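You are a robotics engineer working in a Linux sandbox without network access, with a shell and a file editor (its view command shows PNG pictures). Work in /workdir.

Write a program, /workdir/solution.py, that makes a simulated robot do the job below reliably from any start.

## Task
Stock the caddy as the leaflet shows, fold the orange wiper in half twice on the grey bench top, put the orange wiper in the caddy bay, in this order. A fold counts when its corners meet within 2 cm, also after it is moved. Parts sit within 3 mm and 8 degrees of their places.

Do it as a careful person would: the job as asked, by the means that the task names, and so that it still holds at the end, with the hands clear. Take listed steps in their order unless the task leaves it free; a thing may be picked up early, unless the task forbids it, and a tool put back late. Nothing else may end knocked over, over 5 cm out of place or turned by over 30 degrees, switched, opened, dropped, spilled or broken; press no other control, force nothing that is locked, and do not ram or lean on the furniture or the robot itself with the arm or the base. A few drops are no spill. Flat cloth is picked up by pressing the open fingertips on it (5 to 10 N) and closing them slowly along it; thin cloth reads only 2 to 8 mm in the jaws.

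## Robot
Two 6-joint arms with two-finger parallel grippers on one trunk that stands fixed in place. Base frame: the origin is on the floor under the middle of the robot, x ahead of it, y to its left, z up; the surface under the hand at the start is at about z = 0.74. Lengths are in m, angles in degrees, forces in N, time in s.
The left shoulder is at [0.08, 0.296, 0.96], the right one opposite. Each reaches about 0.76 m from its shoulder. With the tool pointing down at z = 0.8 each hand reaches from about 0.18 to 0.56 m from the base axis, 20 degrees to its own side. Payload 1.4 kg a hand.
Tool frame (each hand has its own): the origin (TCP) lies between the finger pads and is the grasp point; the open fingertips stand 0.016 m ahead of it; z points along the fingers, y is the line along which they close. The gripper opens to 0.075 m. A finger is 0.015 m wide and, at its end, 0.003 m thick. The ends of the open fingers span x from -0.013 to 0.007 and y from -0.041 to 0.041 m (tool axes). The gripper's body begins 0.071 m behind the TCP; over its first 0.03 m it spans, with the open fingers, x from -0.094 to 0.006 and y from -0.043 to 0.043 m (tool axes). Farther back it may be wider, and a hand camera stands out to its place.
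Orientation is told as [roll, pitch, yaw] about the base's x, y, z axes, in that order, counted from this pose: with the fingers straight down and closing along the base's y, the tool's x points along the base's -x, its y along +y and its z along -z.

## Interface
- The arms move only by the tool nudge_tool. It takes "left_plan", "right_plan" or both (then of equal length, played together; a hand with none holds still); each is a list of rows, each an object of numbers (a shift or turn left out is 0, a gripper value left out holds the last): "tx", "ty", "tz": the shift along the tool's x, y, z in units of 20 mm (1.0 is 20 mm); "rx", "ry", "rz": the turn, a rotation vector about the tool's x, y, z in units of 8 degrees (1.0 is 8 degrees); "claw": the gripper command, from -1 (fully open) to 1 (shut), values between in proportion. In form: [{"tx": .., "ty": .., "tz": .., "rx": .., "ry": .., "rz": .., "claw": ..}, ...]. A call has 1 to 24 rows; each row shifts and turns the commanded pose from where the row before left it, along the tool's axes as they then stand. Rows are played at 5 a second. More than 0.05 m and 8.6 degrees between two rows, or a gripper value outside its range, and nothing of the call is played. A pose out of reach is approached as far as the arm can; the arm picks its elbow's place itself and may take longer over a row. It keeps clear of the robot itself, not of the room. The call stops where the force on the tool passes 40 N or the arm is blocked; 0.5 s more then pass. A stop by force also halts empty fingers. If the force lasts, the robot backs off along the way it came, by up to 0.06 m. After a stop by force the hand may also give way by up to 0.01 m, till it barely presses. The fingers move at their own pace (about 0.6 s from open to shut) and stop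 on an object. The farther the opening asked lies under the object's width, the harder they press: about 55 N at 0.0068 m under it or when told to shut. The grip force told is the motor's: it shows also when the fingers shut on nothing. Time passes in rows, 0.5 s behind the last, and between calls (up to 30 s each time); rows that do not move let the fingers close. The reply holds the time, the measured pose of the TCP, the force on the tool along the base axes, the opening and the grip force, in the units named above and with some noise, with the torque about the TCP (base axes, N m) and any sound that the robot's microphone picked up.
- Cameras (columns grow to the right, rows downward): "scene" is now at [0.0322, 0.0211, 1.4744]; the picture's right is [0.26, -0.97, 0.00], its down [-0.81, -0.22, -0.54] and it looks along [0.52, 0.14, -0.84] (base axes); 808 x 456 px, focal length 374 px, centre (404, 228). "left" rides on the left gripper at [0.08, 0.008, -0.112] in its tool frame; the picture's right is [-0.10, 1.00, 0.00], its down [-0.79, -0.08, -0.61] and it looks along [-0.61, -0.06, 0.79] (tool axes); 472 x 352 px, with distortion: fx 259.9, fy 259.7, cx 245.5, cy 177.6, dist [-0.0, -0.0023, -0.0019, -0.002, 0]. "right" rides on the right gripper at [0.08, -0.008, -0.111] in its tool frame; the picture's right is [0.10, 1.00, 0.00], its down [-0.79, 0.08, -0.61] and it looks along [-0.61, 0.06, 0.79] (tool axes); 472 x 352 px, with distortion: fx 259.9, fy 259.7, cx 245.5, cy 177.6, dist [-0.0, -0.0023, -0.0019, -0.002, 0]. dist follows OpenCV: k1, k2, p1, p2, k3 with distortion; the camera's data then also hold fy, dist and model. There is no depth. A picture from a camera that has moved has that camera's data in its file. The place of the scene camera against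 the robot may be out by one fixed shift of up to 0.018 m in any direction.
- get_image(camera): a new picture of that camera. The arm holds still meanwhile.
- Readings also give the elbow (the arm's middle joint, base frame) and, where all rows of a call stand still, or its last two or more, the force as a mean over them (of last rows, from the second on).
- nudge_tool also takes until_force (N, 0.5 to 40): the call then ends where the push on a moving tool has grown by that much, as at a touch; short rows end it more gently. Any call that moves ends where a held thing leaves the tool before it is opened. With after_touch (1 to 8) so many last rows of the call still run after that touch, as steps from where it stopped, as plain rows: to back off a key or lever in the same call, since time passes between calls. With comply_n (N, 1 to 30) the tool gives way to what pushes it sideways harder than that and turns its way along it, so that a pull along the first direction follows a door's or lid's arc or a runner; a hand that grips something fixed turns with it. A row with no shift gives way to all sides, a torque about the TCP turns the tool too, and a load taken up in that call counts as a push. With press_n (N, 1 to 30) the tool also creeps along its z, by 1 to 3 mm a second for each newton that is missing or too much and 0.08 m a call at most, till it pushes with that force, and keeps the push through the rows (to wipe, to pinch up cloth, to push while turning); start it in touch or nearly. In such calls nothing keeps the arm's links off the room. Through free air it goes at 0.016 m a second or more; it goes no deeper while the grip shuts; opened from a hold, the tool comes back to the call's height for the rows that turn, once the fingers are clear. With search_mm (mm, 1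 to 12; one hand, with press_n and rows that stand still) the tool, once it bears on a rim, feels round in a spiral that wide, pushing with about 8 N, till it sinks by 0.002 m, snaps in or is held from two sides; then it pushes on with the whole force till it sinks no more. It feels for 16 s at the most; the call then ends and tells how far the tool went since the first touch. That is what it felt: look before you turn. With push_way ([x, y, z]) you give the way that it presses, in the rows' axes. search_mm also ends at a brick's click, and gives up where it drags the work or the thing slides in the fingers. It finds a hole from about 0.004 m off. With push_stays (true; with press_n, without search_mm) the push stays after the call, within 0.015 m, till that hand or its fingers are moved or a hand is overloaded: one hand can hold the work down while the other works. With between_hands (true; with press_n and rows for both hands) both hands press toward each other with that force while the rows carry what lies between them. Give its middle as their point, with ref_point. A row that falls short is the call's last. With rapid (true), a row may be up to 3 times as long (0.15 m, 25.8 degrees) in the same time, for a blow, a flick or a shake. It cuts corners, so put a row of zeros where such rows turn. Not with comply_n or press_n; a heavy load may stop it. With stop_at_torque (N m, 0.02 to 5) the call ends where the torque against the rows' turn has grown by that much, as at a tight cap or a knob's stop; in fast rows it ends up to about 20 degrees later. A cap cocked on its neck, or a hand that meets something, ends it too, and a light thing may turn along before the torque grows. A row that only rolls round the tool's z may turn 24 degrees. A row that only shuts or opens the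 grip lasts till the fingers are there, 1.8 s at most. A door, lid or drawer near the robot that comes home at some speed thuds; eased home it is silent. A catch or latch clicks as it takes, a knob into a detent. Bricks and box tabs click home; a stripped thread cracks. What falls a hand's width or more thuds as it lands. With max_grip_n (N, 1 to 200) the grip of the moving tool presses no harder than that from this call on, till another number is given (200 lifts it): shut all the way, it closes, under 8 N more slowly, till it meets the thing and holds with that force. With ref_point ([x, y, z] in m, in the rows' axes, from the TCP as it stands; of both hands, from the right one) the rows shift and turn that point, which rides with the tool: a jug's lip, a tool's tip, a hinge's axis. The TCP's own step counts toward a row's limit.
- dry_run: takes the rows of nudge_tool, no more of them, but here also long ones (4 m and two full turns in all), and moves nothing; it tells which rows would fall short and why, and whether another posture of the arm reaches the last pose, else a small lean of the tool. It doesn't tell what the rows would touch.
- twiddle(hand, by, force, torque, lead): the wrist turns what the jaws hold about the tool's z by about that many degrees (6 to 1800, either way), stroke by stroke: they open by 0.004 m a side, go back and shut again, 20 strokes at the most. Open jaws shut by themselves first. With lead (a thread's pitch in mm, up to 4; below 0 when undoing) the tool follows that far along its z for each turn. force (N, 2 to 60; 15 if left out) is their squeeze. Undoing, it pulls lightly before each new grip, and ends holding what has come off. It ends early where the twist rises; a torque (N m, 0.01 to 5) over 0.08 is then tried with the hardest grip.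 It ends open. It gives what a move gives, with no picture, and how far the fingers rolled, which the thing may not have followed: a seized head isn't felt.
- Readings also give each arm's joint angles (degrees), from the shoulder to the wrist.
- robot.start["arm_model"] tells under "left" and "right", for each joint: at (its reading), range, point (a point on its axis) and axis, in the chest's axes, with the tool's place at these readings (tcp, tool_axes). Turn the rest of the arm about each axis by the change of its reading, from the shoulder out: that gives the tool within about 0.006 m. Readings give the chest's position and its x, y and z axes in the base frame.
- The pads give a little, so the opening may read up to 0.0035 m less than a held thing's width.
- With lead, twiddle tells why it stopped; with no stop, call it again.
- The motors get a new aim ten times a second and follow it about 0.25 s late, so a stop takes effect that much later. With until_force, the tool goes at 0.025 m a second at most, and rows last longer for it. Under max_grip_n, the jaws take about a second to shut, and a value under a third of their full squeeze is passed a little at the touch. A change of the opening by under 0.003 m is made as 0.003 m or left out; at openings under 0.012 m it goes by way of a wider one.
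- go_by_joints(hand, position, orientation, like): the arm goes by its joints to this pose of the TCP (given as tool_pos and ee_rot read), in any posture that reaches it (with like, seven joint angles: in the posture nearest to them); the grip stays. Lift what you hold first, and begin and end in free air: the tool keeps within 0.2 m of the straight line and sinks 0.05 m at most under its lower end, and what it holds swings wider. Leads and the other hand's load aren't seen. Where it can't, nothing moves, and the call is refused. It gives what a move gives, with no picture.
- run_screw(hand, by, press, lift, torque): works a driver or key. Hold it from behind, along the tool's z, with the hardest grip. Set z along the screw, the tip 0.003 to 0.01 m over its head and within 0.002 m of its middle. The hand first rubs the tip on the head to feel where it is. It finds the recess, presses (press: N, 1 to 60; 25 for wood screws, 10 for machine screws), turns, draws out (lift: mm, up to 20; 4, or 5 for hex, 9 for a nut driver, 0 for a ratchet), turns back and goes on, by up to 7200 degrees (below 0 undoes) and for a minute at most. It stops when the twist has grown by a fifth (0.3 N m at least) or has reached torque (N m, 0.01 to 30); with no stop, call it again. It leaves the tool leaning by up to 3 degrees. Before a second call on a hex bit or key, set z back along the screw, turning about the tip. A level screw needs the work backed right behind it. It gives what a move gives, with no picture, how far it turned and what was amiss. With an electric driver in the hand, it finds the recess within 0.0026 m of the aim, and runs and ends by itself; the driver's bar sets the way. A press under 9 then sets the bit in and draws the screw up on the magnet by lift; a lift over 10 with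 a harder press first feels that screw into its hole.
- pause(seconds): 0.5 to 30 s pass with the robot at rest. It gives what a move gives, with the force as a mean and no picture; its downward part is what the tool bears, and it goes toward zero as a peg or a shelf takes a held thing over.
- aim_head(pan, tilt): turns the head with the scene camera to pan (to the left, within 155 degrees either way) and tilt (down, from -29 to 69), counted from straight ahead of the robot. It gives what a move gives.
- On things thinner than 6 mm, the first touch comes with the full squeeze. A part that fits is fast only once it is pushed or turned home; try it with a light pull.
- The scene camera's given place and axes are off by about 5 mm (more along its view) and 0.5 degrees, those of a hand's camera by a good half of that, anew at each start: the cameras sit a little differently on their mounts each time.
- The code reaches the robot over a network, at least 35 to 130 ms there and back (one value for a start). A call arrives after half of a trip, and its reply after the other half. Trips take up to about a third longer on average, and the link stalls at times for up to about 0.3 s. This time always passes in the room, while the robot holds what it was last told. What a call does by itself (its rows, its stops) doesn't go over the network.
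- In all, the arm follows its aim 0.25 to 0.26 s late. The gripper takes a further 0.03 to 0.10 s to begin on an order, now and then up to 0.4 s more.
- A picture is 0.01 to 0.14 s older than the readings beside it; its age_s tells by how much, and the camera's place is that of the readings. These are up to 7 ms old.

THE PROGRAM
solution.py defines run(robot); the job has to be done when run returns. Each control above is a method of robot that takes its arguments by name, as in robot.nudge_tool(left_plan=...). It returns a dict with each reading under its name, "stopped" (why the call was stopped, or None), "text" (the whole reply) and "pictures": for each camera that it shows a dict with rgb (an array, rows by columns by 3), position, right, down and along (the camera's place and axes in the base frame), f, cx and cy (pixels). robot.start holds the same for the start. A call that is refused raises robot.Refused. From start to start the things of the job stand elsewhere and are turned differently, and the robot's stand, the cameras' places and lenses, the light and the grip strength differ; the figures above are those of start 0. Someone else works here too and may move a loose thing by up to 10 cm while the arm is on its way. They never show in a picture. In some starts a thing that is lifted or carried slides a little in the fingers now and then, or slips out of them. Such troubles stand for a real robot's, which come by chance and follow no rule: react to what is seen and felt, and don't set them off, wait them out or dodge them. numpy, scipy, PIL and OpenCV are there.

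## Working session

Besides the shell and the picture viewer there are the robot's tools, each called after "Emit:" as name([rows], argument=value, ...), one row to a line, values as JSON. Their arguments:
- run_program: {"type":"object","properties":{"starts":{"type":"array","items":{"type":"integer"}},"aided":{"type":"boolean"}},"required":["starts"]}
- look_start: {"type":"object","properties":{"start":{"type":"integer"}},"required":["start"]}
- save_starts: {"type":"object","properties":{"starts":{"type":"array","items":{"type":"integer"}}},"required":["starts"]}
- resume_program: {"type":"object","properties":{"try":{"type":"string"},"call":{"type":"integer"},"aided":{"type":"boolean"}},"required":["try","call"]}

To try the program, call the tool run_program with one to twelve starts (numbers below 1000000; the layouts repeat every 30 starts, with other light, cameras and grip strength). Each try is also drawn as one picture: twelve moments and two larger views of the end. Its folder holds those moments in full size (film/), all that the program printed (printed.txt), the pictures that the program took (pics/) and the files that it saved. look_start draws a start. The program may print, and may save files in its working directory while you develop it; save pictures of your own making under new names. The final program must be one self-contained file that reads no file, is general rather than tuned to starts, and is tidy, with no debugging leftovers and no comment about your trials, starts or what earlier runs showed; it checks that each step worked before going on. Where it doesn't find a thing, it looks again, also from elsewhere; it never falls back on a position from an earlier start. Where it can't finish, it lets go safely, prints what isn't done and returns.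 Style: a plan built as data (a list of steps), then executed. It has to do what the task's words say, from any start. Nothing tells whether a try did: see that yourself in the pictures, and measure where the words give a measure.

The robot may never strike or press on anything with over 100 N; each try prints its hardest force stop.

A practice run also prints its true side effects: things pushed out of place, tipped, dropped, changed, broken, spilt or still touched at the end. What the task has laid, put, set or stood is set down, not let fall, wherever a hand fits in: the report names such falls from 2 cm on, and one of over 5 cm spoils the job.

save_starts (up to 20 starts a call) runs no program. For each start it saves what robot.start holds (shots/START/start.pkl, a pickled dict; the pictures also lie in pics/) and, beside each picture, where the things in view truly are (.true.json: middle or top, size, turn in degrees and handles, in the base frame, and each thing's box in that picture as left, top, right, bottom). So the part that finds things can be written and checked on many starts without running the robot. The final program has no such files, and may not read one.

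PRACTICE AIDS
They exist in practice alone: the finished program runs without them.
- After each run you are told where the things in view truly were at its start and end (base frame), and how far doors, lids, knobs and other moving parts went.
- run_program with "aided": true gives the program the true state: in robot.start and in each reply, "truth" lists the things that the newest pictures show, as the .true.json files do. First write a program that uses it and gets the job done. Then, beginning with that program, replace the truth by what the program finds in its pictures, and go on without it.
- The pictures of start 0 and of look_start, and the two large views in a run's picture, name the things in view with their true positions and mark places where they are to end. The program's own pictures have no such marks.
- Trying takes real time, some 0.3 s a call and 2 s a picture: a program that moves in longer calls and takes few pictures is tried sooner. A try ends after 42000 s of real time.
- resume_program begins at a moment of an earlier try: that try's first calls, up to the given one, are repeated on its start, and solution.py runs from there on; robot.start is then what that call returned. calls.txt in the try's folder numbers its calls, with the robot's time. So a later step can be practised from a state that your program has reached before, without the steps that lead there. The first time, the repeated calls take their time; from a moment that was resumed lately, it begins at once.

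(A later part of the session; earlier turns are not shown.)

```bash
cd /workdir/dev; python3 - <<'EOF'
import re
p='src/10_arm.py'; s=open(p).read()
s=s.replace('SEEK = dict(press_n=6, search_mm=7)\n','')
a=s.index('    def seek(self'); b=s.index('    def swing(self')
s=s[:a]+s[b:]
s=s.replace('''    def play(self, ways, openings=None, forces=None, rest=0, **options):
        """Take hands through equally many poses as read; tells why it stopped, if it did.

        openings and forces hold, for some of the hands, one value for each pose.
        """''','''    def play(self, ways, openings=None, forces=None, rest=0, touching=False, **options):
        """Take hands through equally many poses as read; tells why it stopped, if it did.

        openings and forces hold, for some of the hands, one value for each pose. The next move
        makes up for what a hand has fallen short by, unless it presses or may be touching something.
        """''')
s=s.replace("            elif hand not in forces:\n","            elif hand not in forces and not touching:\n")
a=s.index('\n    def look_round(self)'); s=s[:a]+'\n'
open(p,'w').write(s)

p='src/50_stocking.py'; s=open(p).read()
s=s.replace("VARIANT = 0\n","")
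s=s.replace("TAKING_GAP, LEAVING_GAP, OVER, CLEAR, DETOUR = 0.012, 0.008, 0.031, 0.105, 25.0\n","""TAKING_GAP, LEAVING_GAP, OVER, CLEAR, DETOUR = 0.012, 0.008, 0.032, 0.105, 25.0
# Where a part is aimed, beside its socket as seen, in one try after another.
FEELING_ROUND = np.array([0, 0, 2, 2, 2, 3.5, 3.5, 3.5, 0])[:, None] / 1000 * level(np.array([0, 0, 0, 120, 240, 60, 180, 300, 0]))
""")
s=s.replace("return crowding(gaps, 0.007) + 1000 * np.maximum(-gaps, 0) + strain(arm, points + shifts, axes)","return 30 * np.maximum(1 - gaps / 0.007, 0) ** 2 + 30000 * np.maximum(0.001 - gaps, 0) + strain(arm, points + shifts, axes)")
s=s.replace("if cost < min(ways[grip[k]].cost, 140):","if cost < min(ways[grip[k]].cost, 170 if room.held else 90):")
s=s.replace("if totals.min() < (150 if room.held else 45 if plain else 70):","if totals.min() < (np.inf if room.held else 45 if plain else 70):")
a=s.index('def sight_held('); b=s.index('def go(rig')
s=s[:a]+'''def sight_held(view, held):
    """How the held part lies in the tool's frame, by the hand's picture; it may have slid downward in the jaws."""
    hidden, maps, part = cover(view), paints_of(view), held.moved(view.tool)
    across, pivot = view.tool[:3, 1], (PAD_POINTS[0] - held.foot) @ held.axis
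    fits = []
    for start in (part, best_match(maps, part, np.outer(np.arange(-0.012, 0.025, 0.002), -UP), [part.axis], hidden)[0]):
        def prior(each):
            shift = each.foot - start.foot + pivot * (each.axis - start.axis)
            return np.r_[shift / [0.0012, 0.0012, 0.005], shift @ across / 0.001, (each.axis - start.axis) / 0.015]

        fitted, share = fit_part(view, start, hidden, prior)
        fits.append((share + match_part(maps, part.kind, fitted.foot[None], fitted.axis, hidden)[0] + 0.05 * (start is part), share, fitted))
    _, share, fitted = max(fits, key=lambda fit: fit[0])
    dbg_part('held', view, None, fitted, fits[0][0], fits[1][0], share, 1e3 * fitted.apart(part))  #dbg
    return fitted.moved(np.linalg.inv(view.tool)) if share > 0.5 else held


def sight_seat(view, room, search=0):
    """The held part's socket, put right across the line of sight by the rings that the hand's picture shows."""
    kind, hidden = room.held.kind, cover(view, [room.held.moved(view.tool), *room.parts.values()])
    sighting = sight_deck(view, room.caddy, 0, hidden) or search and sight_deck(view, room.caddy, search, hidden)
    mouth, off = carry(room.caddy, kind.socket), np.zeros(3)
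    if sighting and sighting.marks >= 60:
        off, sight = carry(sighting.caddy, kind.socket) - mouth, unit(mouth - view.eye)
        off -= (off @ sight) * sight
    dbg('deck', view.n, sighting and sighting.marks, np.round(1e3 * off, 1))  #dbg
    astray = np.linalg.norm(off) > 0.005 if sighting else (~hidden(carry(room.caddy, ring_samples(32)[0]))).mean() > 0.6
    if search and astray and not room.just_surveyed:
        raise Trouble("the caddy is not where it was")
    return kind.seat(shifted(room.caddy, off))


'''+s[b:]
a=s.index('def sink('); b=s.index('def stock(')
s=s[:a]+'''def sink(rig, room, way, seat):
    """Lower the held part from over its socket into it; where it meets the deck, lift it again and tell so."""
    def rise():
        return room.held.moved(rig.arms[PART_HAND].pose).foot[2] - seat.foot[2]

    go(rig, way.pose(seat, OVER - 0.002), way.pose(seat, OVER - 0.005), step=0.004)
    go(rig, way.pose(seat, OVER - 0.007), way.pose(seat, OVER - 0.009), step=0.004, touching=rise() < 0.023)
    dbg_sink('over', rig, room, seat)  #dbg
    go(rig, way.pose(seat, 0.011), step=0.004, touching=True)
    dbg_sink('in', rig, room, seat)  #dbg
    if rise() < 0.015:
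        go(rig, way.pose(seat, -0.002), step=0.006, touching=True)
        dbg_sink('down', rig, room, seat)  #dbg
    if rise() < 0.007:
        return True
    go(rig, way.pose(seat, OVER + 0.012), way.pose(seat, OVER), step=0.012, rest=1)
    return False


def put_down(rig, room, place):
    """Lower the held part to a place, sighting it and its socket on the way; let go and see that it is there."""
    kind = place.kind
    travel(rig, room, {PART_HAND: way_with_held(room, place).clear_of(place)}, BENCH_Z + 0.14, rest=1)
    view = rig.look(PART_HAND)
    room.held, room.last_hold = sight_held(view, room.held), place.foot
    place = sight_seat(view, room, search=30) if place.seated else place
    way = way_with_held(room, place)
    go(rig, way.pose(place, way.height), way.pose(place, OVER), step=0.02, rest=1)
    for aside in FEELING_ROUND:
        view = rig.look(PART_HAND)
        way.held = room.held = sight_held(view, room.held)
        if not place.seated:
            go(rig, way.pose(place, 0.008), step=0.008)
            go(rig, way.pose(place, -0.002), step=0.004, touching=True)
            break
        place = sight_seat(view, room)
        if sink(rig, room, way, replace(place, foot=place.foot + aside)):
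            break
    else:
        go(rig, way.pose(place, way.height), way.clear_of(place), step=0.03)
        set_aside(rig, room)
        raise Trouble(f"the {kind.name} does not go into its socket")
    set_jaws(rig, width_held(room.held) + (LEAVING_GAP if place.seated else TAKING_GAP), touching=True)
    room.held, room.parts[kind], room.just_surveyed = None, replace(place, sure=True), False
    rig.move({PART_HAND: [way.pose(place, rise) for rise in (0.005, 0.012, 0.02, OVER)]}, touching=True)
    go(rig, way.pose(place, way.height), way.clear_of(place), step=0.03, rest=1)
    seen = resight(rig, room, room.parts[kind], 0.003 if place.seated else 0.012)
    if not place.seated:
        room.parts[kind] = seen


def set_aside(rig, room):
    """Put the held part down in the free place that the hand gets to best."""
    places = spare_places(room, room.held.kind, lying=True)
    put_down(rig, room, min(places, key=lambda place: costs_to(room, place, [room.held])[0]))


'''+s[b:]
a=s.index('def regain_parts(')
s=s[:a]+'''def regain_parts(rig, room):
    """After trouble: feel whether a part is still held, rise straight up and find everything anew."""
    arm = rig.arms[PART_HAND]
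    if room.held:
        set_jaws(rig, SHUT, max_grip_n=PART_GRIP)
        if arm.opening < 0.007:
            room.held, room.last_hold = None, at_height(arm.point, BENCH_Z)
    if arm.point[2] < BENCH_Z + 0.12:
        rig.move({PART_HAND: [shifted(arm.pose, 0.04 * UP), shifted(arm.pose, backing(arm.pose[:3, :3]))]}, step=0.02)
    survey_room(rig, room)

'''
open(p,'w').write(s)

p='src/40_room.py'; s=open(p).read()
s=s.replace("    goes: list = field(default_factory=list)\n","    just_surveyed: bool = True\n    goes: list = field(default_factory=list)\n")
open(p,'w').write(s)

p='src/45_survey.py'; s=open(p).read()
a=s.index('def inspect_parts('); b=s.index('def search_bench(')
s=s[:a]+'''def inspect_parts(rig, room):
    """Look from close by at the parts that are not sure, and forget those that do not show."""
    eyes, failures, glimpsed = [], [], set()
    while unsure := sorted((part for part in room.parts.values() if not part.sure), key=lambda part: part.foot[0]):
        view = look_at(rig, room, np.array([part.middle for part in unsure]), eyes)
        for part in filter(partial(shows, view, room), unsure) if view else ():
            seen, merit = sight_part(view, room, part, 0.004 if part.seated else 0.016)
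            if merit > CERTAIN or merit > FAIR and (part.kind in glimpsed or part.seated):
                room.parts[part.kind] = seen if not part.seated else replace(part, sure=True)
            elif merit > FAIR:
                glimpsed.add(part.kind)
        if not room.parts[unsure[0].kind].sure:
            failures.append(unsure[0].kind)
            if failures.count(unsure[0].kind) == 3:
                del room.parts[unsure[0].kind]


'''+s[b:]
s=s.replace('''                if shows(view, room, part) and (seen := sight_part(view, room, part, 0.004, CERTAIN - 0.07)):
                    room.parts[kind] = replace(seen, sure=False)
''','''                seen, merit = sight_part(view, room, part, 0.004)
                if merit > FAIR and shows(view, room, part):
                    room.parts[kind] = replace(seen, sure=merit > CERTAIN + 0.15)
''')
s=s.replace('''def sight_part(view, room, part, within, least):
    """A resting part as a hand's picture shows it near its place; None if its merit is under the least."""''','''def sight_part(view, room, part, within):
    """A resting part as a hand's picture shows it near its place, and the merit of that sighting."""''')
s=s.replace("    return replace(seen, sure=True) if score > 0.05 and share + 0.3 * score > least else None","    return replace(seen, sure=True), (share + 0.3 * score) * (score > 0.05)")
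s=s.replace('''# The merit of a sighting that will do for a part that is known to be there, and for one that may be.
LIKELY, CERTAIN = 0.62, 0.85''','''# The merit of a sighting that will do for a part known to be there, of two that will do for any part, and of one.
LIKELY, FAIR, CERTAIN = 0.6, 0.7, 0.85''')
s=s.replace('''    if (np.array(gap(room.caddy, seen.caddy)) > (0.006, 1.5)).any():
        room.shift_caddy(seen.caddy)
''','''    if (np.array(gap(room.caddy, seen.caddy)) > (0.005, 1.2)).any():
        room.shift_caddy(seen.caddy)
        resight_caddy(rig, room)
''')
s=s.replace("    search_bench(rig, room)","    search_bench(rig, room)\n    room.just_surveyed = True")
s=s.replace('''def survey_room(rig, room):''','''def resight_caddy(rig, room):
    """Put the caddy's place right by a look at its deck from close by."""
    middle = np.mean([kind.socket for kind in KINDS], 0)
    view = look_at(rig, room, carry(room.caddy, [middle] + [kind.socket for kind in KINDS]), [])
    held = [room.held.moved(view.tool)] if view and room.held else []
    sighting = view and sight_deck(view, room.caddy, 20, cover(view, [*held, *room.parts.values()]))
    if sighting:
        heading = heading_of(sighting.caddy[:3, 0])
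        place = view.on_plane(view.project(carry(sighting.caddy, middle)), DECK_Z) - carry(turn_about_z(heading), middle)
        room.shift_caddy(caddy_pose(*place[:2], heading))


def survey_room(rig, room):''')
open(p,'w').write(s)
p='src/50_stocking.py'; s=open(p).read()
s=s.replace('''    seen = sight_part(view, room, part, within, LIKELY) if shows(view, room, part) else part
    if seen is None:''','''    seen, merit = sight_part(view, room, part, within) if shows(view, room, part) else (part, LIKELY)
    if merit < LIKELY:''')
open(p,'w').write(s)
EOF
sed -i 's/global END_GAP,VARIANT/global END_GAP/; /VARIANT=parts/d' mix.py; sed -i 's/lambda v,r,p,w,l:replace(p,sure=True)/lambda v,r,p,w:(replace(p,sure=True),1)/' q9.py; ./B.sh mix.py '({25:0,6:1,1:0,2:1,5:0,15:1},560)' 25; python3 q9.py; python3 q8.py; cat tu.py | head -40; sed -n 215,290p src/30_deck.py
```

```text
inspect rows 14 0.3
6 704 rows 9.4 s cpu
inspect rows 20 0.1
25 740 rows 11.8 s cpu
0 25/0/0 50/1/17 35/1/3 30/0/2 25/0/0 10/0/4 15/0/7 15/0/5 25/0/0 7
1 15/0/0 20/0/0 poli:FAIL 30/0/1 20/0/0 0/0/1 15/1/8 10/0/3 20/0/0 9
2 oil :FAIL 50/0/23 40/0/33 40/0/5 45/0/2 20/0/0 25/0/7 20/0/11 25/0/7 30/0/1 7
3 35/0/1 50/0/9 45/2/15 40/0/18 50/0/2 30/0/1 30/0/9 55/0/13 30/0/8 35/0/1 8
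4 35/0/1 35/0/26 40/0/25 40/0/3 40/0/2 20/0/0 15/0/6 15/0/9 20/0/6 25/0/0 7
5 25/0/0 40/0/5 45/0/7 30/0/2 65/0/5 20/0/0 10/0/3 30/0/12 15/0/4 20/0/0 7
6 30/0/1 spir:FAIL 50/0/33 35/0/17 45/0/2 25/0/0 55/0/8 55/0/13 25/0/7 30/0/1 6
7 25/0/0 40/0/5 45/0/7 30/0/2 45/0/2 20/0/0 15/0/5 20/1/10 15/0/4 20/0/0 8
8 45/0/1 55/0/8 55/0/34 60/12/33 50/0/2 25/0/0 40/1/10 25/0/11 30/0/8 35/0/1 8
9 25/0/1 40/2/33 40/1/34 40/0/5 50/0/2 25/0/0 25/0/7 20/0/11 25/0/7 30/0/1 6
10 40/0/1 60/0/12 55/0/34 45/0/19 25/0/0 55/0/8 30/0/12 55/0/8 40/0/1 7
11 25/0/0 40/0/27 40/0/25 40/0/3 40/0/2 20/0/0 15/0/6 55/0/13 20/0/6 25/0/0 6
12 25/0/0 spir:FAIL 45/1/29 40/0/3 40/0/2 20/0/0 15/0/5 15/0/9 20/0/6 25/0/0 8
13 30/0/1 35/0/26 45/1/29 40/0/3 35/0/2 20/0/0 15/0/5 15/0/9 20/0/6 25/0/0 7
14 30/0/1 50/0/23 40/0/33 60/1/22 45/1/3 20/0/0 15/0/7 loup:FAIL 25/0/7 30/0/1 7
15 25/0/1 50/3/25 40/0/33 40/0/5 45/0/2 20/0/0 25/0/7 20/0/11 25/0/7 30/0/1 6
16 45/0/1 45/0/16 40/0/33 40/0/5 45/0/2 20/0/0 20/0/7 35/0/10 25/0/7 30/0/1 7
17 35/0/1 55/2/19 45/0/1 55/0/4 25/0/0 55/0/8 30/0/12 55/0/8 40/0/1 5
18 35/0/1 50/1/9 55/0/34 40/0/18 50/0/2 25/0/0 55/0/8 25/0/11 30/0/8 35/0/1 6
19 15/0/0 30/1/4 40/1/6 35/0/1 30/0/1 20/0/0 5/2/3 0/0/3 10/0/4 20/0/0 8
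20 40/0/1 45/0/12 45/0/15 35/0/2 30/0/2 30/0/1 10/0/4 15/0/7 15/0/5 25/0/0 7
21 40/0/1 35/0/26 30/1/31 35/0/1 20/0/0 20/0/6 55/0/13 20/0/6 25/0/0 6
22 20/0/0 40/0/6 35/0/3 30/0/1 30/0/2 30/0/1 10/0/2 10/0/6 15/0/5 25/0/0 8
23 35/0/1 55/0/13 55/0/34 45/0/19 55/0/3 30/0/1 55/0/8 30/0/12 55/0/8 40/0/1 6
24 60/0/2 55/0/13 60/2/16 45/0/19 50/2/7 25/0/0 40/0/9 30/0/12 55/0/8 40/0/1 6
25 10/0/0 15/0/0 35/1/4 25/0/0 25/0/0 20/0/0 0/0/0 35/3/11 5/0/2 15/1/2 8
26 15/0/0 35/2/5 30/0/3 25/3/4 30/0/1 20/0/0 0/0/1 0/0/3 10/0/3 20/0/0 9
27 50/1/2 60/0/12 55/0/34 50/1/20 55/0/3 25/0/0 40/0/9 30/0/13 35/0/9 40/0/1 5
28 30/0/1 50/0/28 50/1/5 45/0/2 20/0/0 25/0/7 30/0/11 25/0/7 30/0/1 6
29 60/0/2 50/0/29 50/0/33 35/0/17 45/0/2 25/0/0 55/0/8 25/0/11 25/0/7 30/0/1 5
from lib import *
import glob,pickle,time
from mont import mont
def runcal(run):
    return pickle.load(open(sorted(glob.glob(f'../runs/{run}/s*_cal.pkl'))[0],'rb'))
def to_mine(run,truth,caddy=None):
    caddy=runcal(run)['caddy'] if caddy is None else caddy
    c=truth['care caddy']; return caddy@np.linalg.inv(caddy_pose(*c['centre'][:2],c['yaw']+90))
def true_part(k,truth,M): return Part(k,carry(M,at_height(truth[k.name]['centre'],truth[k.name]['foot_top_z'][0])))
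def crop(v,part,marks=True,w=200,h=420,others=()):
    pts,n=part_outline(part,v); uv=v.project(pts)
    c=uv.mean(0); z=min(6,(h-20)/(np.ptp(uv,axis=0).max()+24))
    up=unit(np.diff(v.project(part.foot+np.outer([0,.05],part.axis)),axis=0)[0]); A=np.array([[-up[1],up[0]],[-up[0],-up[1]]])*z
    Mx=np.c_[A,np.array([w/2,h/2])-A@c]; im=cv2.warpAffine(v.rgb,Mx,(w,h),flags=cv2.INTER_CUBIC).clip(0,255).astype('uint8')[...,::-1].copy()
    for p,col in ([(part,(0,255,0))] if marks else [])+[(o,(255,0,255)) for o in others]:
        for q in v.project(part_outline(p,v)[0])@A.T+Mx[:,2]: cv2.circle(im,(int(round(q[0])),int(round(q[1]))),1,col,-1)
        toward,side,_=across_view(p.foot,p.axis,v.eye,.03)
        for hh,r in zip(p.kind.heights[2:],p.kind.radii[2:]):
            q=v.project(p.foot+hh*p.axis+r*toward)@A.T+Mx[:,2]; cv2.circle(im,(int(round(q[0])),int(round(q[1]))),1,(255,255,0),-1)
    return im
KN={k.name.split()[0]:k for k in KINDS}
def V(run,n): return load_view(glob.glob(f'../runs/{run}/v{n:03d}_*.pkl')[0])
            terms.append(((reading_error(hand, ahead, of_arm) @ ahead - ahead)[:3, 3] - [-0.002, 0, 0]) / 0.002)
        return np.concatenate(terms)

    fit = least_squares(misses, np.zeros(3 + len(usual) * len(sightings)), max_nfev=8)
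    fit = least_squares(misses, fit.x, loss="soft_l1", f_scale=2.0, max_nfev=6)
    place, errors = unpack(fit.x)
    dbg('cal', round(np.sqrt(np.mean(fit.fun**2)), 2), place[:2, 3], round(heading_of(place[:3, 0]), 2), {h: np.round(np.r_[e[:6], e[6:9] * 1e3, np.degrees(e[9:11]), e[12:15] * 1e3, np.degrees(e[15:])], 1).tolist() for h, e in errors.items()})  #dbg
    for hand, values in errors.items():
        rig.arms[hand].errors, rig.arms[hand].camera_error = values[:12], small_motion(values[12:])
    return place


def fit_scene_camera(view, caddy, seen_caddy):
    """The correction that makes the scene camera see the caddy where the hands found it."""
    points, seen, normals = outline_marks(view, seen_caddy, blueness(view), 2)
    points = carry(caddy, points)
    spread = np.repeat([0.009, np.radians(0.3)], 3)

    def misses(values):
        pixels = view.project(points, view.given @ small_motion(values * spread))
        return np.r_[((pixels - seen) * normals).sum(1) / 1.5, values]

    return small_motion(least_squares(misses, np.zeros(6), loss="soft_l1").x * spread)


def park_pose(hand):
    return tool_pose([0.28, 0.33 * SIDE[hand], 1.15], 0, 55)


def viewpoints(room, hand, target):
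    """Tool poses, well clear of everything, from which the hand's camera sees a point from close by."""
    twist, lean, roll, distance, aside = np.array(list(product(
        range(-100, 101, 20), range(-15, 76, 15), (-40, -20, 0, 20, 40), np.arange(0.18, 0.4, 0.05), (-0.25, 0, 0.25)))).T
    axes = tool_axes(heading_of(target - arm_root(hand)) + twist, lean, roll)
    sights = unit(np.einsum("nij,jn->ni", axes, [0 * aside - 0.36, aside, 0 * aside + 0.93]))
    points = target - distance[:, None] * sights - axes @ CAMERA_PLACE
    fits = room.arms[hand].reaches(points, axes, 0.025, 12) & (sights[:, 2] < -0.55) & (points[:, 2] > BENCH_Z + 0.135)
    points, axes, distance = points[fits], axes[fits], distance[fits]
    middles, radii = balls = arm_balls(hand, points, axes, FULL_OPENING)
    free = ((replace(room, parts={}).clearance(balls) > 0.05) & ((middles[..., 2] - radii).min(1) > BENCH_Z + 0.125)
            & (balls_apart(balls, balls_at(other(hand), park_pose(other(hand)))) > 0.07))
    free &= distance <= max([0.29, *np.sort(distance[free])[:45]])
    return np.array([pose_of(point, each) for point, each in zip(points[free], axes[free])])


def deck_viewpoints(room, hand, count=11):
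    """Viewpoints of the deck in postures as unlike as can be."""
    poses = viewpoints(room, hand, carry(room.caddy, [0.096, 0.0, DECK_Z]))
    angles = solve_arm(hand, poses[:, :3, 3], poses[:, :3, :3])[0] * [2, 1.5, 1, 1.3, 1.3, 0.7]
    apart = cdist(angles, angles)
    chosen = [apart.sum(1).argmin()]
    while len(chosen) < count:
        chosen.append(apart[chosen].min(0).argmax())
    return poses[sorted(chosen, key=lambda k: angles[k, 5])]


def calibrate(rig, room):
    """Show the deck to both hands' cameras and fit the arms; returns the caddy's pose."""
    sightings = {}
    for hand in SIDE:
        sightings[hand] = []
        for pose in deck_viewpoints(room, hand):
            travel(rig, room, {hand: pose}, height=BENCH_Z + 0.2, rest=1)
            sighting = sight_deck(rig.look(hand), room.caddy, search=50)
            if sighting and sighting.marks > 100:
                sightings[hand].append(sighting)
        travel(rig, room, {hand: park_pose(hand)}, height=BENCH_Z + 0.2)
        if len(sightings[hand]) < 6:
            raise Trouble(f"the {hand} hand's camera does not find the caddy's deck")
    return fit_arms(rig, sightings, room.caddy)
```

```bash
cd /workdir/dev; cat > q10.py <<'EOF'
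from tu import *
from rooms import *
import sys
v=V('137_start15',15); t=v.truth
for k in ('oil bottle','brass brush','care caddy'): print(k,{a:b for a,b in t[k].items() if a in('centre','yaw','tilt','foot_top_z')})
room=room_of(15,cal=15); room.caddy=caddy_pose(*t['care caddy']['centre'][:2],t['care caddy']['yaw']+90)
room.parts={k:Part(k,at_height(t[k.name]['centre'],BENCH_Z)) for k in KINDS if t[k.name]['tilt']<45}
del room.parts[KN['spirit']]
for n in('oil','brass'):
    f=find_parts(v,room,[KN[n]]); print(f[KN[n]].foot,f[KN[n]].axis); room.parts|=f
for k,p in room.parts.items(): print(k.name,p.foot)
for n in('oil','brass'):
    print(plan_leg(room,KN[n])[1:])
cv2.imwrite('../view/v.png',cv2.resize(v.rgb.astype('uint8')[...,::-1],None,fx=2,fy=2))
EOF
python3 q10.py 2>&1 | grep -v "^find" | cut -c1-200
```

```text
oil bottle {'centre': [0.579, 0.264, 0.755], 'yaw': 0.0, 'tilt': 90, 'foot_top_z': [0.738, 0.772]}
brass brush {'centre': [0.561, 0.407, 0.75], 'yaw': 85.0, 'tilt': 90, 'foot_top_z': [0.737, 0.763]}
care caddy {'centre': [0.431, 0.099, 0.752], 'yaw': -82.0, 'tilt': 0, 'foot_top_z': [0.74, 0.764]}
[0.598 0.224 0.74 ] [0. 0. 1.]
[0.5193 0.406  0.75  ] [1. 0. 0.]
grease pot [0.623 0.209 0.74 ]
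polish bottle [0.395 0.28  0.74 ]
swab tube [0.46  0.299 0.74 ]
go gauge [0.341 0.217 0.74 ]
loupe [0.345 0.321 0.74 ]
no-go gauge [0.343 0.267 0.74 ]
bristle brush [0.425 0.228 0.74 ]
oil bottle [0.598 0.224 0.74 ]
brass brush [0.5193 0.406  0.75  ]
direct oil bottle True 73.8 73.8
direct oil bottle False 73.8 73.8
detour oil bottle [0.5405 0.1891 0.744 ] [0. 0. 1.] 73.8
(Part(kind=Kind(name='oil bottle', step=2, row=0, column=0, ring=0.0168, shape=((0, 13.5, None), (1.5, 15, 'orange'), (54, 15, 'orange'), (62, 8.3, 'orange'), (69, 8.3, 'red'), (73, 2.8, 'red'), (88, 
direct brass brush True inf inf
direct brass brush False inf inf
(None, inf)
```

View /workdir/view/v.png

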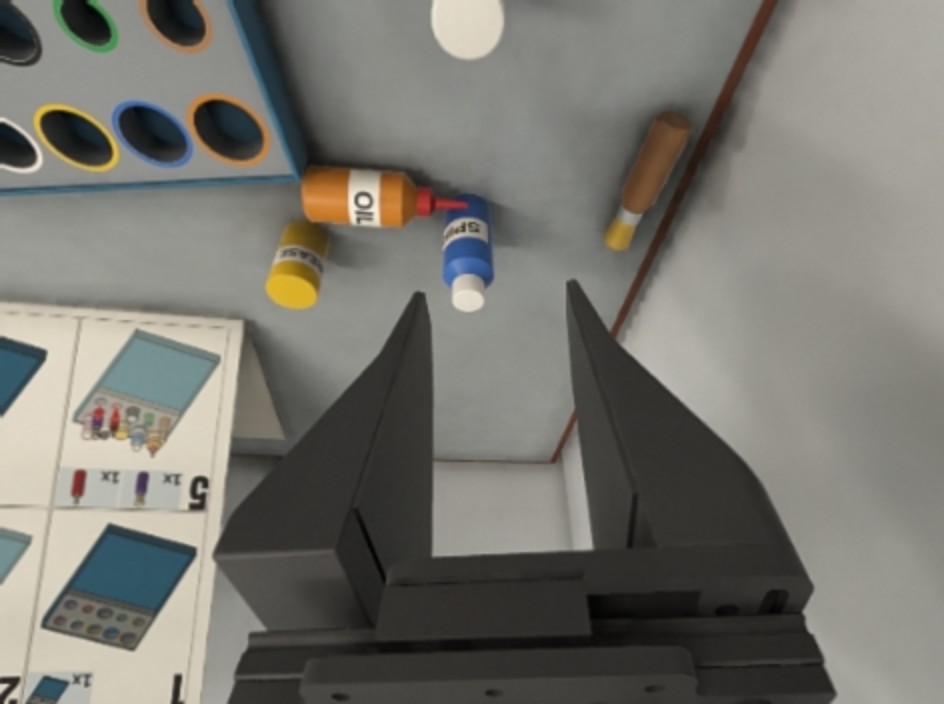

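```bash
cd /workdir/dev; python3 - <<'EOF'
p='src/50_stocking.py'; s=open(p).read()
s=s.replace("+ 0.04 * np.abs(axes[..., 2, 1])","+ (kind.radius + 0.003) * np.abs(axes[..., 2, 1])")
open(p,'w').write(s)
EOF
./B.sh mix.py '({25:0},560)' 25; cat > q11.py <<'EOF'
from rooms import *
import sys,time
lib.dbg=lambda *a:None
rng=np.random.default_rng(int(sys.argv[1])); bad=0
for it in range(40):
    n=rng.integers(30); t=truth(n); room=room_of(n,cal=15)
    if 'leaflet' not in t: room.leaflet=shifted(room.leaflet,[0.07,0,0])
    ks=[k for k in KINDS if k.name in t]; k=ks[rng.integers(len(ks))]
    room.parts={q:(q.seat(room.caddy) if KINDS.index(q)<KINDS.index(k) else Part(q,at_height(t[q.name]['centre'],BENCH_Z))) for q in ks}
    a,b=room.parts[k].foot,k.seat(room.caddy).foot
    for _ in range(200):
        m=a+rng.uniform(0,1)**2*(b-a)+np.r_[rng.normal(0,0.05,2),0]; ax=level(rng.uniform(0,360)); fl=room.floor(m); m[2]=fl+k.radius
        p=Part(k,m-ax*k.length/2,ax)
        if room.distance(p.foot+np.linspace(0,k.length,6)[:,None]*ax,but=k).min()>k.radius-1e-4 and m[0]>room.front+.02: break
    room.parts[k]=p; t0=time.time(); out=[]
    for leg in range(4):
        w,place,cost=plan_leg(room,k)
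        if w is None or np.isinf(cost): out.append('FAIL'); bad+=1; break
        out.append(f"{w.cost:.0f}/{cost:.0f}"); room.parts[k]=place
        if place.seated: break
    rad=m-arm_root('left')
    print(n,k.name[:6],'r',round(np.hypot(*rad[:2]),2),'ang',round(wrapped(heading_of(ax)-heading_of(rad))),'wall',round(room.wall-m[1],2),'z',fl,out,round(time.time()-t0),flush=True)
print('bad',bad)
EOF
(timeout 1500 python3 q11.py 1 > q11a.txt 2>&1 &) ; cat src/60_wiper.py src/62_handling.py
```

```text
# ---------------------------------------------------------------- seeing the wiper

WIPER_SIDE = 0.292
WIPER_Z = BENCH_Z + 0.002
WIPER_CHART = Chart((0.10, -0.85), (0.90, 0.40), 0.001)


def wiper_cover(view):
    """For each pixel the share that the wiper takes up."""
    red, green, blue = np.moveaxis(view.smooth + 5, -1, 0)
    orange = (red > 2.0 * blue) & (red > 1.45 * green) & (green > 1.27 * blue)
    core = ndimage.binary_opening(orange, np.ones((4, 4)))
    if core.sum() < 250:
        raise Trouble("the wiper is not seen")
    warm = view.rgb[..., 1] - view.rgb[..., 2]
    usual = blurred(warm * core, 4) / np.maximum(blurred(core, 4), 1e-6)
    usual = np.where(ndimage.binary_dilation(core, iterations=12), usual, np.inf)
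    return np.where(core, 1, np.clip(warm / np.maximum(usual, 0.5 * np.median(warm[core])), 0, 1)).astype(np.float32)


@dataclass
class Corner:
    """Where two straight stretches of an outline meet: their directions from there, their lengths."""

    point: np.ndarray
    ways: np.ndarray
    lengths: np.ndarray
    blunt: float
    index: int

    @property
    def angle(self):
        return np.degrees(np.arccos(self.ways[0] @ self.ways[1]))


def line_through(points):
    """The middle and direction of the line that fits points, and their greatest distance from it."""
    offsets = points - points.mean(0)
    way = np.linalg.svd(offsets, full_matrices=False)[2][0]
    return points.mean(0), way * np.sign(way @ offsets[-1]), np.abs(np.cross(offsets, way)[:, 2]).max()


def crossing(a, a_way, b, b_way):
    return a + a_way * np.cross(b - a, b_way)[2] / np.cross(a_way, b_way)[2]


class Outline:
    """The wiper's outline as if it all lay at one height, counter-clockwise from above.

    With near, it is the outline of the piece that shows most around that point.
    """

    def __init__(self, view, near=None, z=WIPER_Z):
        pixels = view.project(WIPER_CHART.points(z))
        self.seen = ~cover(view, grow=3, arms=False)(WIPER_CHART.points(z))
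        mask = (view.sample(pixels, blurred(wiper_cover(view), 0.5)) > 0.5) & self.seen
        around = True if near is None else np.linalg.norm(WIPER_CHART.points(near[2]) - near, axis=-1) < 0.07
        self.mask = ndimage.binary_fill_holes(largest_patch(mask, around))
        if self.mask.sum() < 1000:
            raise Trouble("the wiper is not on the bench")
        border = cv2.findContours(self.mask.astype(np.uint8), cv2.RETR_EXTERNAL, cv2.CHAIN_APPROX_NONE)[0][0]
        places = ndimage.gaussian_filter1d(WIPER_CHART.place(border[:, 0, ::-1]), 1.5, axis=0, mode="wrap")
        run = np.cumsum(np.linalg.norm(places - np.roll(places, 1, 0), axis=1))
        even = np.arange(0, run[-1], 0.001)
        self.points = np.c_[np.stack([np.interp(even, run, each) for each in places.T], 1), np.full(len(even), z)]
        self.sure = WIPER_CHART.read(ndimage.minimum_filter(self.seen, 7), self.points) > 0.5
        self.sure &= ~cover(view)(self.points)
        self.area = self.mask.sum() * WIPER_CHART.cell**2
        self.middle = at_height(WIPER_CHART.place(np.argwhere(self.mask).mean(0)), z)

    def farthest(self, heading):
        return self.points[(self.points @ level(heading)).argmax()]

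    def inward_at(self, tip):
        """The heading from a tip of the outline into the cloth."""
        return heading_of(self.points[np.linalg.norm(self.points - tip, axis=1) < 0.03].mean(0) - tip)

    @cached_property
    def depth(self):
        return ndimage.distance_transform_edt(self.mask) * WIPER_CHART.cell

    @cached_property
    def corners(self):
        before, after = (unit(np.roll(self.points, shift, 0) - self.points) for shift in (20, -20))
        bend = np.degrees(np.arctan2(np.cross(-before, after)[:, 2], -(before * after).sum(1)))
        corners = []
        for index in np.flatnonzero((bend == ndimage.maximum_filter1d(bend, 41, mode="wrap")) & (bend > 45)):
            sides = [(index + way * np.arange(8, 320)) % len(bend) for way in (1, -1)]
            if not all(self.sure[side[5:22]].all() for side in sides):
                continue
            lengths = [max(n for n in range(20, 313, 4) if n == 20 or line_through(self.points[side[:n]])[2] < 0.004)
                       for side in sides]
            (a, a_way, _), (b, b_way, _) = (line_through(self.points[side[:min(n, 50)]]) for side, n in zip(sides, lengths))
            point = crossing(a, a_way, b, b_way)
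            corners.append(Corner(point, np.array([a_way, b_way]), (np.array(lengths) + 8) / 1000,
                                  np.linalg.norm(self.points - point, axis=1).min(), index))
        return corners

    @cached_property
    def frame(self):
        """The corners of the four straight lines that fit best, counter-clockwise."""
        corners = np.c_[cv2.boxPoints(cv2.minAreaRect(self.points[:, :2].astype(np.float32))), [self.middle[2]] * 4]
        corners = corners[np.argsort(heading_of(corners - self.middle))]
        for reach in (0.04, 0.015, 0.008):
            lines = []
            for start, side in zip(corners, np.roll(corners, -1, 0) - corners):
                share = (self.points - start) @ side / (side @ side)
                near = (np.abs(share - 0.5) < 0.42) & (np.abs(np.cross(self.points - start, unit(side))[:, 2]) < reach)
                lines.append(line_through(self.points[near])[:2] if near.sum() > 20 else (start, unit(side)))
            corners = np.array([crossing(*lines[k - 1], *lines[k]) for k in range(4)])
        return corners

    def misfit(self, length, width):
        """By how much the outline departs from a rectangle of this size."""
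        sides = np.roll(self.frame, -1, 0) - self.frame
        lengths = np.linalg.norm(sides, axis=1)
        outside = np.cross(self.points[:, None] - self.frame, unit(sides))[..., 2].max(1)
        skew = abs(unit(sides[0] - sides[2]) @ (sides[1] - sides[3])) / 2
        dbg('misfit', lengths, round(outside.max(), 4), round(outside.min(), 4), round(skew, 4))  #dbg
        return max(min(np.abs(lengths - np.roll([length, width] * 2, k)).max() for k in (0, 1)),
                   outside.max(), -outside.min() / 2, skew / 2)


# ---------------------------------------------------------------- handling the wiper

PLEAT_OPENING = 0.040
SHUT = 0.0
# Openings of the jaws: empty, the least with a good hold, the most with one ply, the most with any cloth.
EMPTY, THINNEST, ONE_PLY, THICKEST = 0.0002, 0.0008, 0.0031, 0.018


@dataclass
class Pinch:
    """A grip on flat cloth: the place between the open fingertips and the way from the first to the second.

    Fingertips that stand on the cloth draw its top ply into a pleat; on the bench astride a corner they
    gather all plies. The hand moves by drift while its fingers close. facing, if given,
    tells which way round the hand has to stand. The second fingertip stands higher than the first by rise.
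    """

    place: np.ndarray
    way: np.ndarray
    opening: float = PLEAT_OPENING
    drift: np.ndarray = field(default_factory=lambda: np.zeros(3))
    facing: np.ndarray = None
    cost: float = 0.0
    rise: float = 0.0
    weight: float = 7.0
    most_lean: int = 55

    def at(self, opening):
        return self.place + self.drift * max(1 - opening / self.opening, 0)

    def moved(self, motion):
        turn = motion[:3, :3]
        return replace(self, place=carry(motion, self.place), way=turn @ self.way, drift=turn @ self.drift,
                       facing=None if self.facing is None else turn @ self.facing)


@dataclass
class Hold:
    """A pinch and the hand's heading and lean for it."""

    pinch: Pinch
    heading: float
    lean: float
    cost: float = 0.0

    @property
    def axes(self):
        return tool_axes(self.heading, self.lean)

    def pose(self, opening=FULL_OPENING):
        roll = np.cross(self.pinch.way, UP) * self.pinch.rise / np.clip(opening + 0.003, 0.016, self.pinch.opening)
        return at_tip(self.pinch.at(opening), Rotation.from_rotvec(roll).as_matrix() @ self.axes)

    def moved(self, motion):
        return replace(self, pinch=self.pinch.moved(motion), heading=self.heading + heading_of(motion[:3, 0]))


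def taking(start, turn, end):
    """The level motion that takes one point to another and turns about it."""
    return pose_of(end) @ turn_about_z(turn) @ pose_of(-start)


def tips(rig, hands=SIDE):
    return {hand: tip_of(rig.arms[hand].pose) for hand in hands}


def holds_for(room, hand, pinch, motions):
    """The ways in which a hand can take a pinch and undo it after motions, each with the arm's balls there."""
    holds = [Hold(replace(pinch, facing=level(heading)), heading, lean, pinch.cost + (lean / 25) ** 2)
             for heading in wrapped(heading_of(pinch.way) + np.array([-90, 90])) for lean in range(-20, pinch.most_lean + 1, 5)
             if pinch.facing is None or pinch.facing @ level(heading) > -1e-6]
    poses = np.array([[hold.pose(), hold.pose(0), shifted(hold.pose(), 0.04 * UP)] for hold in holds])
    poses = np.concatenate([poses] + [motion @ poses for motion in motions], 1)
    points, axes = poses[..., :3, 3], poses[..., :3, :3]
    fits = room.arms[hand].reaches(points, axes, 0.012, 5).all(1)
    twists = wrapped(heading_of(axes[..., 1]) - 90 - heading_of(points - arm_root(hand)))
    balls = [arm_balls(hand, points[:, k], axes[:, k], pinch.opening * (k % 3 != 1)) for k in range(poses.shape[1])]
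    costs = crowding(np.min([room.clearance(each) for each in balls], 0), 0.015) + ((twists / 70) ** 4).max(1)
    return [(replace(holds[k], cost=holds[k].cost + costs[k]), [(middles[k], radii) for middles, radii in balls])
            for k in np.flatnonzero(fits & (costs < 100))]


def best_holds(room, pinches, idle=None, motions=()):
    """The cheapest holds, out of several pinches for each hand, that keep the arms apart; and their cost.

    idle holds the balls of an arm that stays where it is.
    """
    options = [[option for pinch in some for option in holds_for(room, hand, pinch, motions)] for hand, some in pinches.items()]
    choices = [(sum(hold.cost for hold, _ in each), *zip(*each)) for each in product(*options)]
    best, least = None, 200
    for cost, holds, balls in sorted(choices, key=lambda choice: choice[0]):
        if cost < least:
            cost += crowding(min(map(balls_apart, balls[0], repeat(idle) if idle else balls[1])) - 0.012, 0.025)
        if cost < least:
            best, least = dict(zip(pinches, holds)), cost
    return best, least


def choose_holds(room, pinches, idle=None, motions=()):
    holds, cost = best_holds(room, pinches, idle, motions)
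    if holds is None:
        raise Trouble("the hands cannot take the wiper where it lies")
    dbg('chosen', round(cost, 1), [(round(h.heading), h.lean, h.pinch.place[:2]) for h in holds.values()])  #dbg
    return holds


def hover_over(rig, room, holds, height):
    travel(rig, room, {hand: shifted(hold.pose(), height * UP) for hand, hold in holds.items()},
           jaws={hand: hold.pinch.opening for hand, hold in holds.items()})


def touch_down(rig, poses, weights):
    """Bring fingertips straight down until they press with their weights; returns how far off they are."""
    rig.settle({hand: shifted(pose, 0.009 * UP) for hand, pose in poses.items()}, within=0.002, step=0.02)
    rig.press({hand: [shifted(pose, z * UP) for z in (0.006, 0.003, 0.001, 0, 0)] for hand, pose in poses.items()},
              {hand: [-share * weights[hand] * UP for share in (0, 0, 0, 0.5, 1)] for hand in poses})
    misses = {hand: tips(rig)[hand] - tip_of(pose) for hand, pose in poses.items()}
    dbg('touch', {hand: (np.round(1e3 * misses[hand], 1), rig.arms[hand].force) for hand in poses})  #dbg
    return {hand: np.clip(miss, (-0.01, -0.01, -0.004), (0.01, 0.01, 0.03)) for hand, miss in misses.items()}


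def lift_off(rig, weights, height=0.025, opening=None):
    """Take the weights off the fingertips before they rise, so that they do not skid."""
    rises, shares = (0, 0, 0.003, 0.01, height), (0.6, 0.2, 0, 0, 0)
    rig.press({hand: [shifted(rig.arms[hand].pose, rise * UP) for rise in rises] for hand in weights},
              {hand: [-share * weight * UP for share in shares] for hand, weight in weights.items()},
              None if opening is None else dict.fromkeys(weights, [opening] * len(rises)))


def close_on(rig, holds):
    """Press the fingertips on the cloth, close them along it and lift; returns the holds as they came about."""
    weights = {hand: hold.pinch.weight for hand, hold in holds.items()}
    misses = touch_down(rig, {hand: hold.pose() for hand, hold in holds.items()}, weights)
    for until, push in ((0.014, 3.3), (SHUT, 1.6)):
        for _ in range(3):
            count = int(max(max(rig.arms[hand].opening for hand in holds) - until, 0) / 0.0036) + 1
            openings = {hand: line(rig.arms[hand].opening, until, count) for hand in holds}
            ways = {hand: [shifted(hold.pose(each), misses[hand]) if hold.pinch.drift.any() else hold.pose() for each in openings[hand]]
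                    for hand, hold in holds.items()}
            forces = {hand: [push * unit(hold.pinch.drift) - weights[hand] * UP] * count for hand, hold in holds.items()}
            if not rig.press(ways, forces, openings):
                break
    lift_off(rig, weights, opening=SHUT)
    [rig.look(hand) for hand in holds]; W('closed')  #dbg
    dbg('closed', [rig.arms[hand].opening for hand in holds])  #dbg
    if not all(THINNEST <= rig.arms[hand].opening < THICKEST for hand in holds):
        raise Trouble("the fingers did not catch the wiper")
    return {hand: hold.moved(pose_of(at_height(misses[hand], 0))) for hand, hold in holds.items()}


def lead_wiper(rig, room, tracks, ends, shares=None, step=0.025, **options):
    """Lead fingertips along equally long lists of points while the hands turn toward end axes."""
    wishes = {}
    for hand, track in tracks.items():
        start = rig.arms[hand].pose
        end = at_tip(track[-1], ends[hand])
        shares = line(0, 1, len(track)) if shares is None else shares
        wishes[hand] = [at_tip(point, turning(hand, start, end, share)) for point, share in zip(track, shares)]
    follow(rig, room, wishes, step=step, **options)
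    if any(rig.arms[hand].opening < EMPTY for hand in tracks):
        raise Trouble("the wiper slipped out of the fingers")


def line(start, end, count):
    return np.linspace(start, end, count + 1)[1:]


def carry_wiper(rig, room, tops, axes, **options):
    """Lift the held cloth and bring the fingertips to their tops, turning it on the way."""
    starts = tips(rig, tops)
    first, last = (np.mean(list(each.values()), 0) for each in (starts, tops))
    shares = line(0, 1, 10)
    late, early = np.clip(1.6 * shares - 0.6, 0, 1), np.minimum(2 * shares, 1)
    across, up = (late, early) if last[2] > first[2] + 0.05 else (shares, shares**3)
    middles = first + (last - first) * np.c_[across, across, up]
    tracks = {}
    for hand in tops:
        out, goal = starts[hand] - first, tops[hand] - last
        turns = heading_of(out) + wrapped(heading_of(goal) - heading_of(out)) * across
        spans = line(np.linalg.norm(out[:2]), np.linalg.norm(goal[:2]), len(shares))
        tracks[hand] = middles + level(turns) * spans[:, None] + shares[:, None] * goal[2] * UP
    lead_wiper(rig, room, tracks, axes, across, step=0.03, rest=3, **options)


def span_of(rig):
    return np.linalg.norm(np.subtract(*tips(rig).values()))


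def park(rig, room, hands=SIDE):
    travel(rig, room, {hand: park_pose(hand) for hand in hands})


def let_go(rig, room, hands=SIDE):
    """Bring held cloth down well within the bench's edge, open the hands and take them out of the way."""
    holding = {hand: tip for hand, tip in tips(rig, hands).items() if rig.arms[hand].opening < THICKEST and tip[2] > WIPER_Z + 0.035}
    with suppress(Trouble):
        if holding:
            inward = max(room.front + 0.15 - min(tip[0] for tip in holding.values()), 0) * level(0)
            tracks = {hand: [tip + inward / 2, *line(tip + inward, at_height(tip + inward, WIPER_Z + 0.02), 4)] for hand, tip in holding.items()}
            lead_wiper(rig, room, tracks, {hand: rig.arms[hand].pose[:3, :3] for hand in holding})
    rig.shift(dict.fromkeys(hands, 0.003 * UP), jaws=dict.fromkeys(hands, PLEAT_OPENING), rest=2)
    park(rig, room, hands)
```

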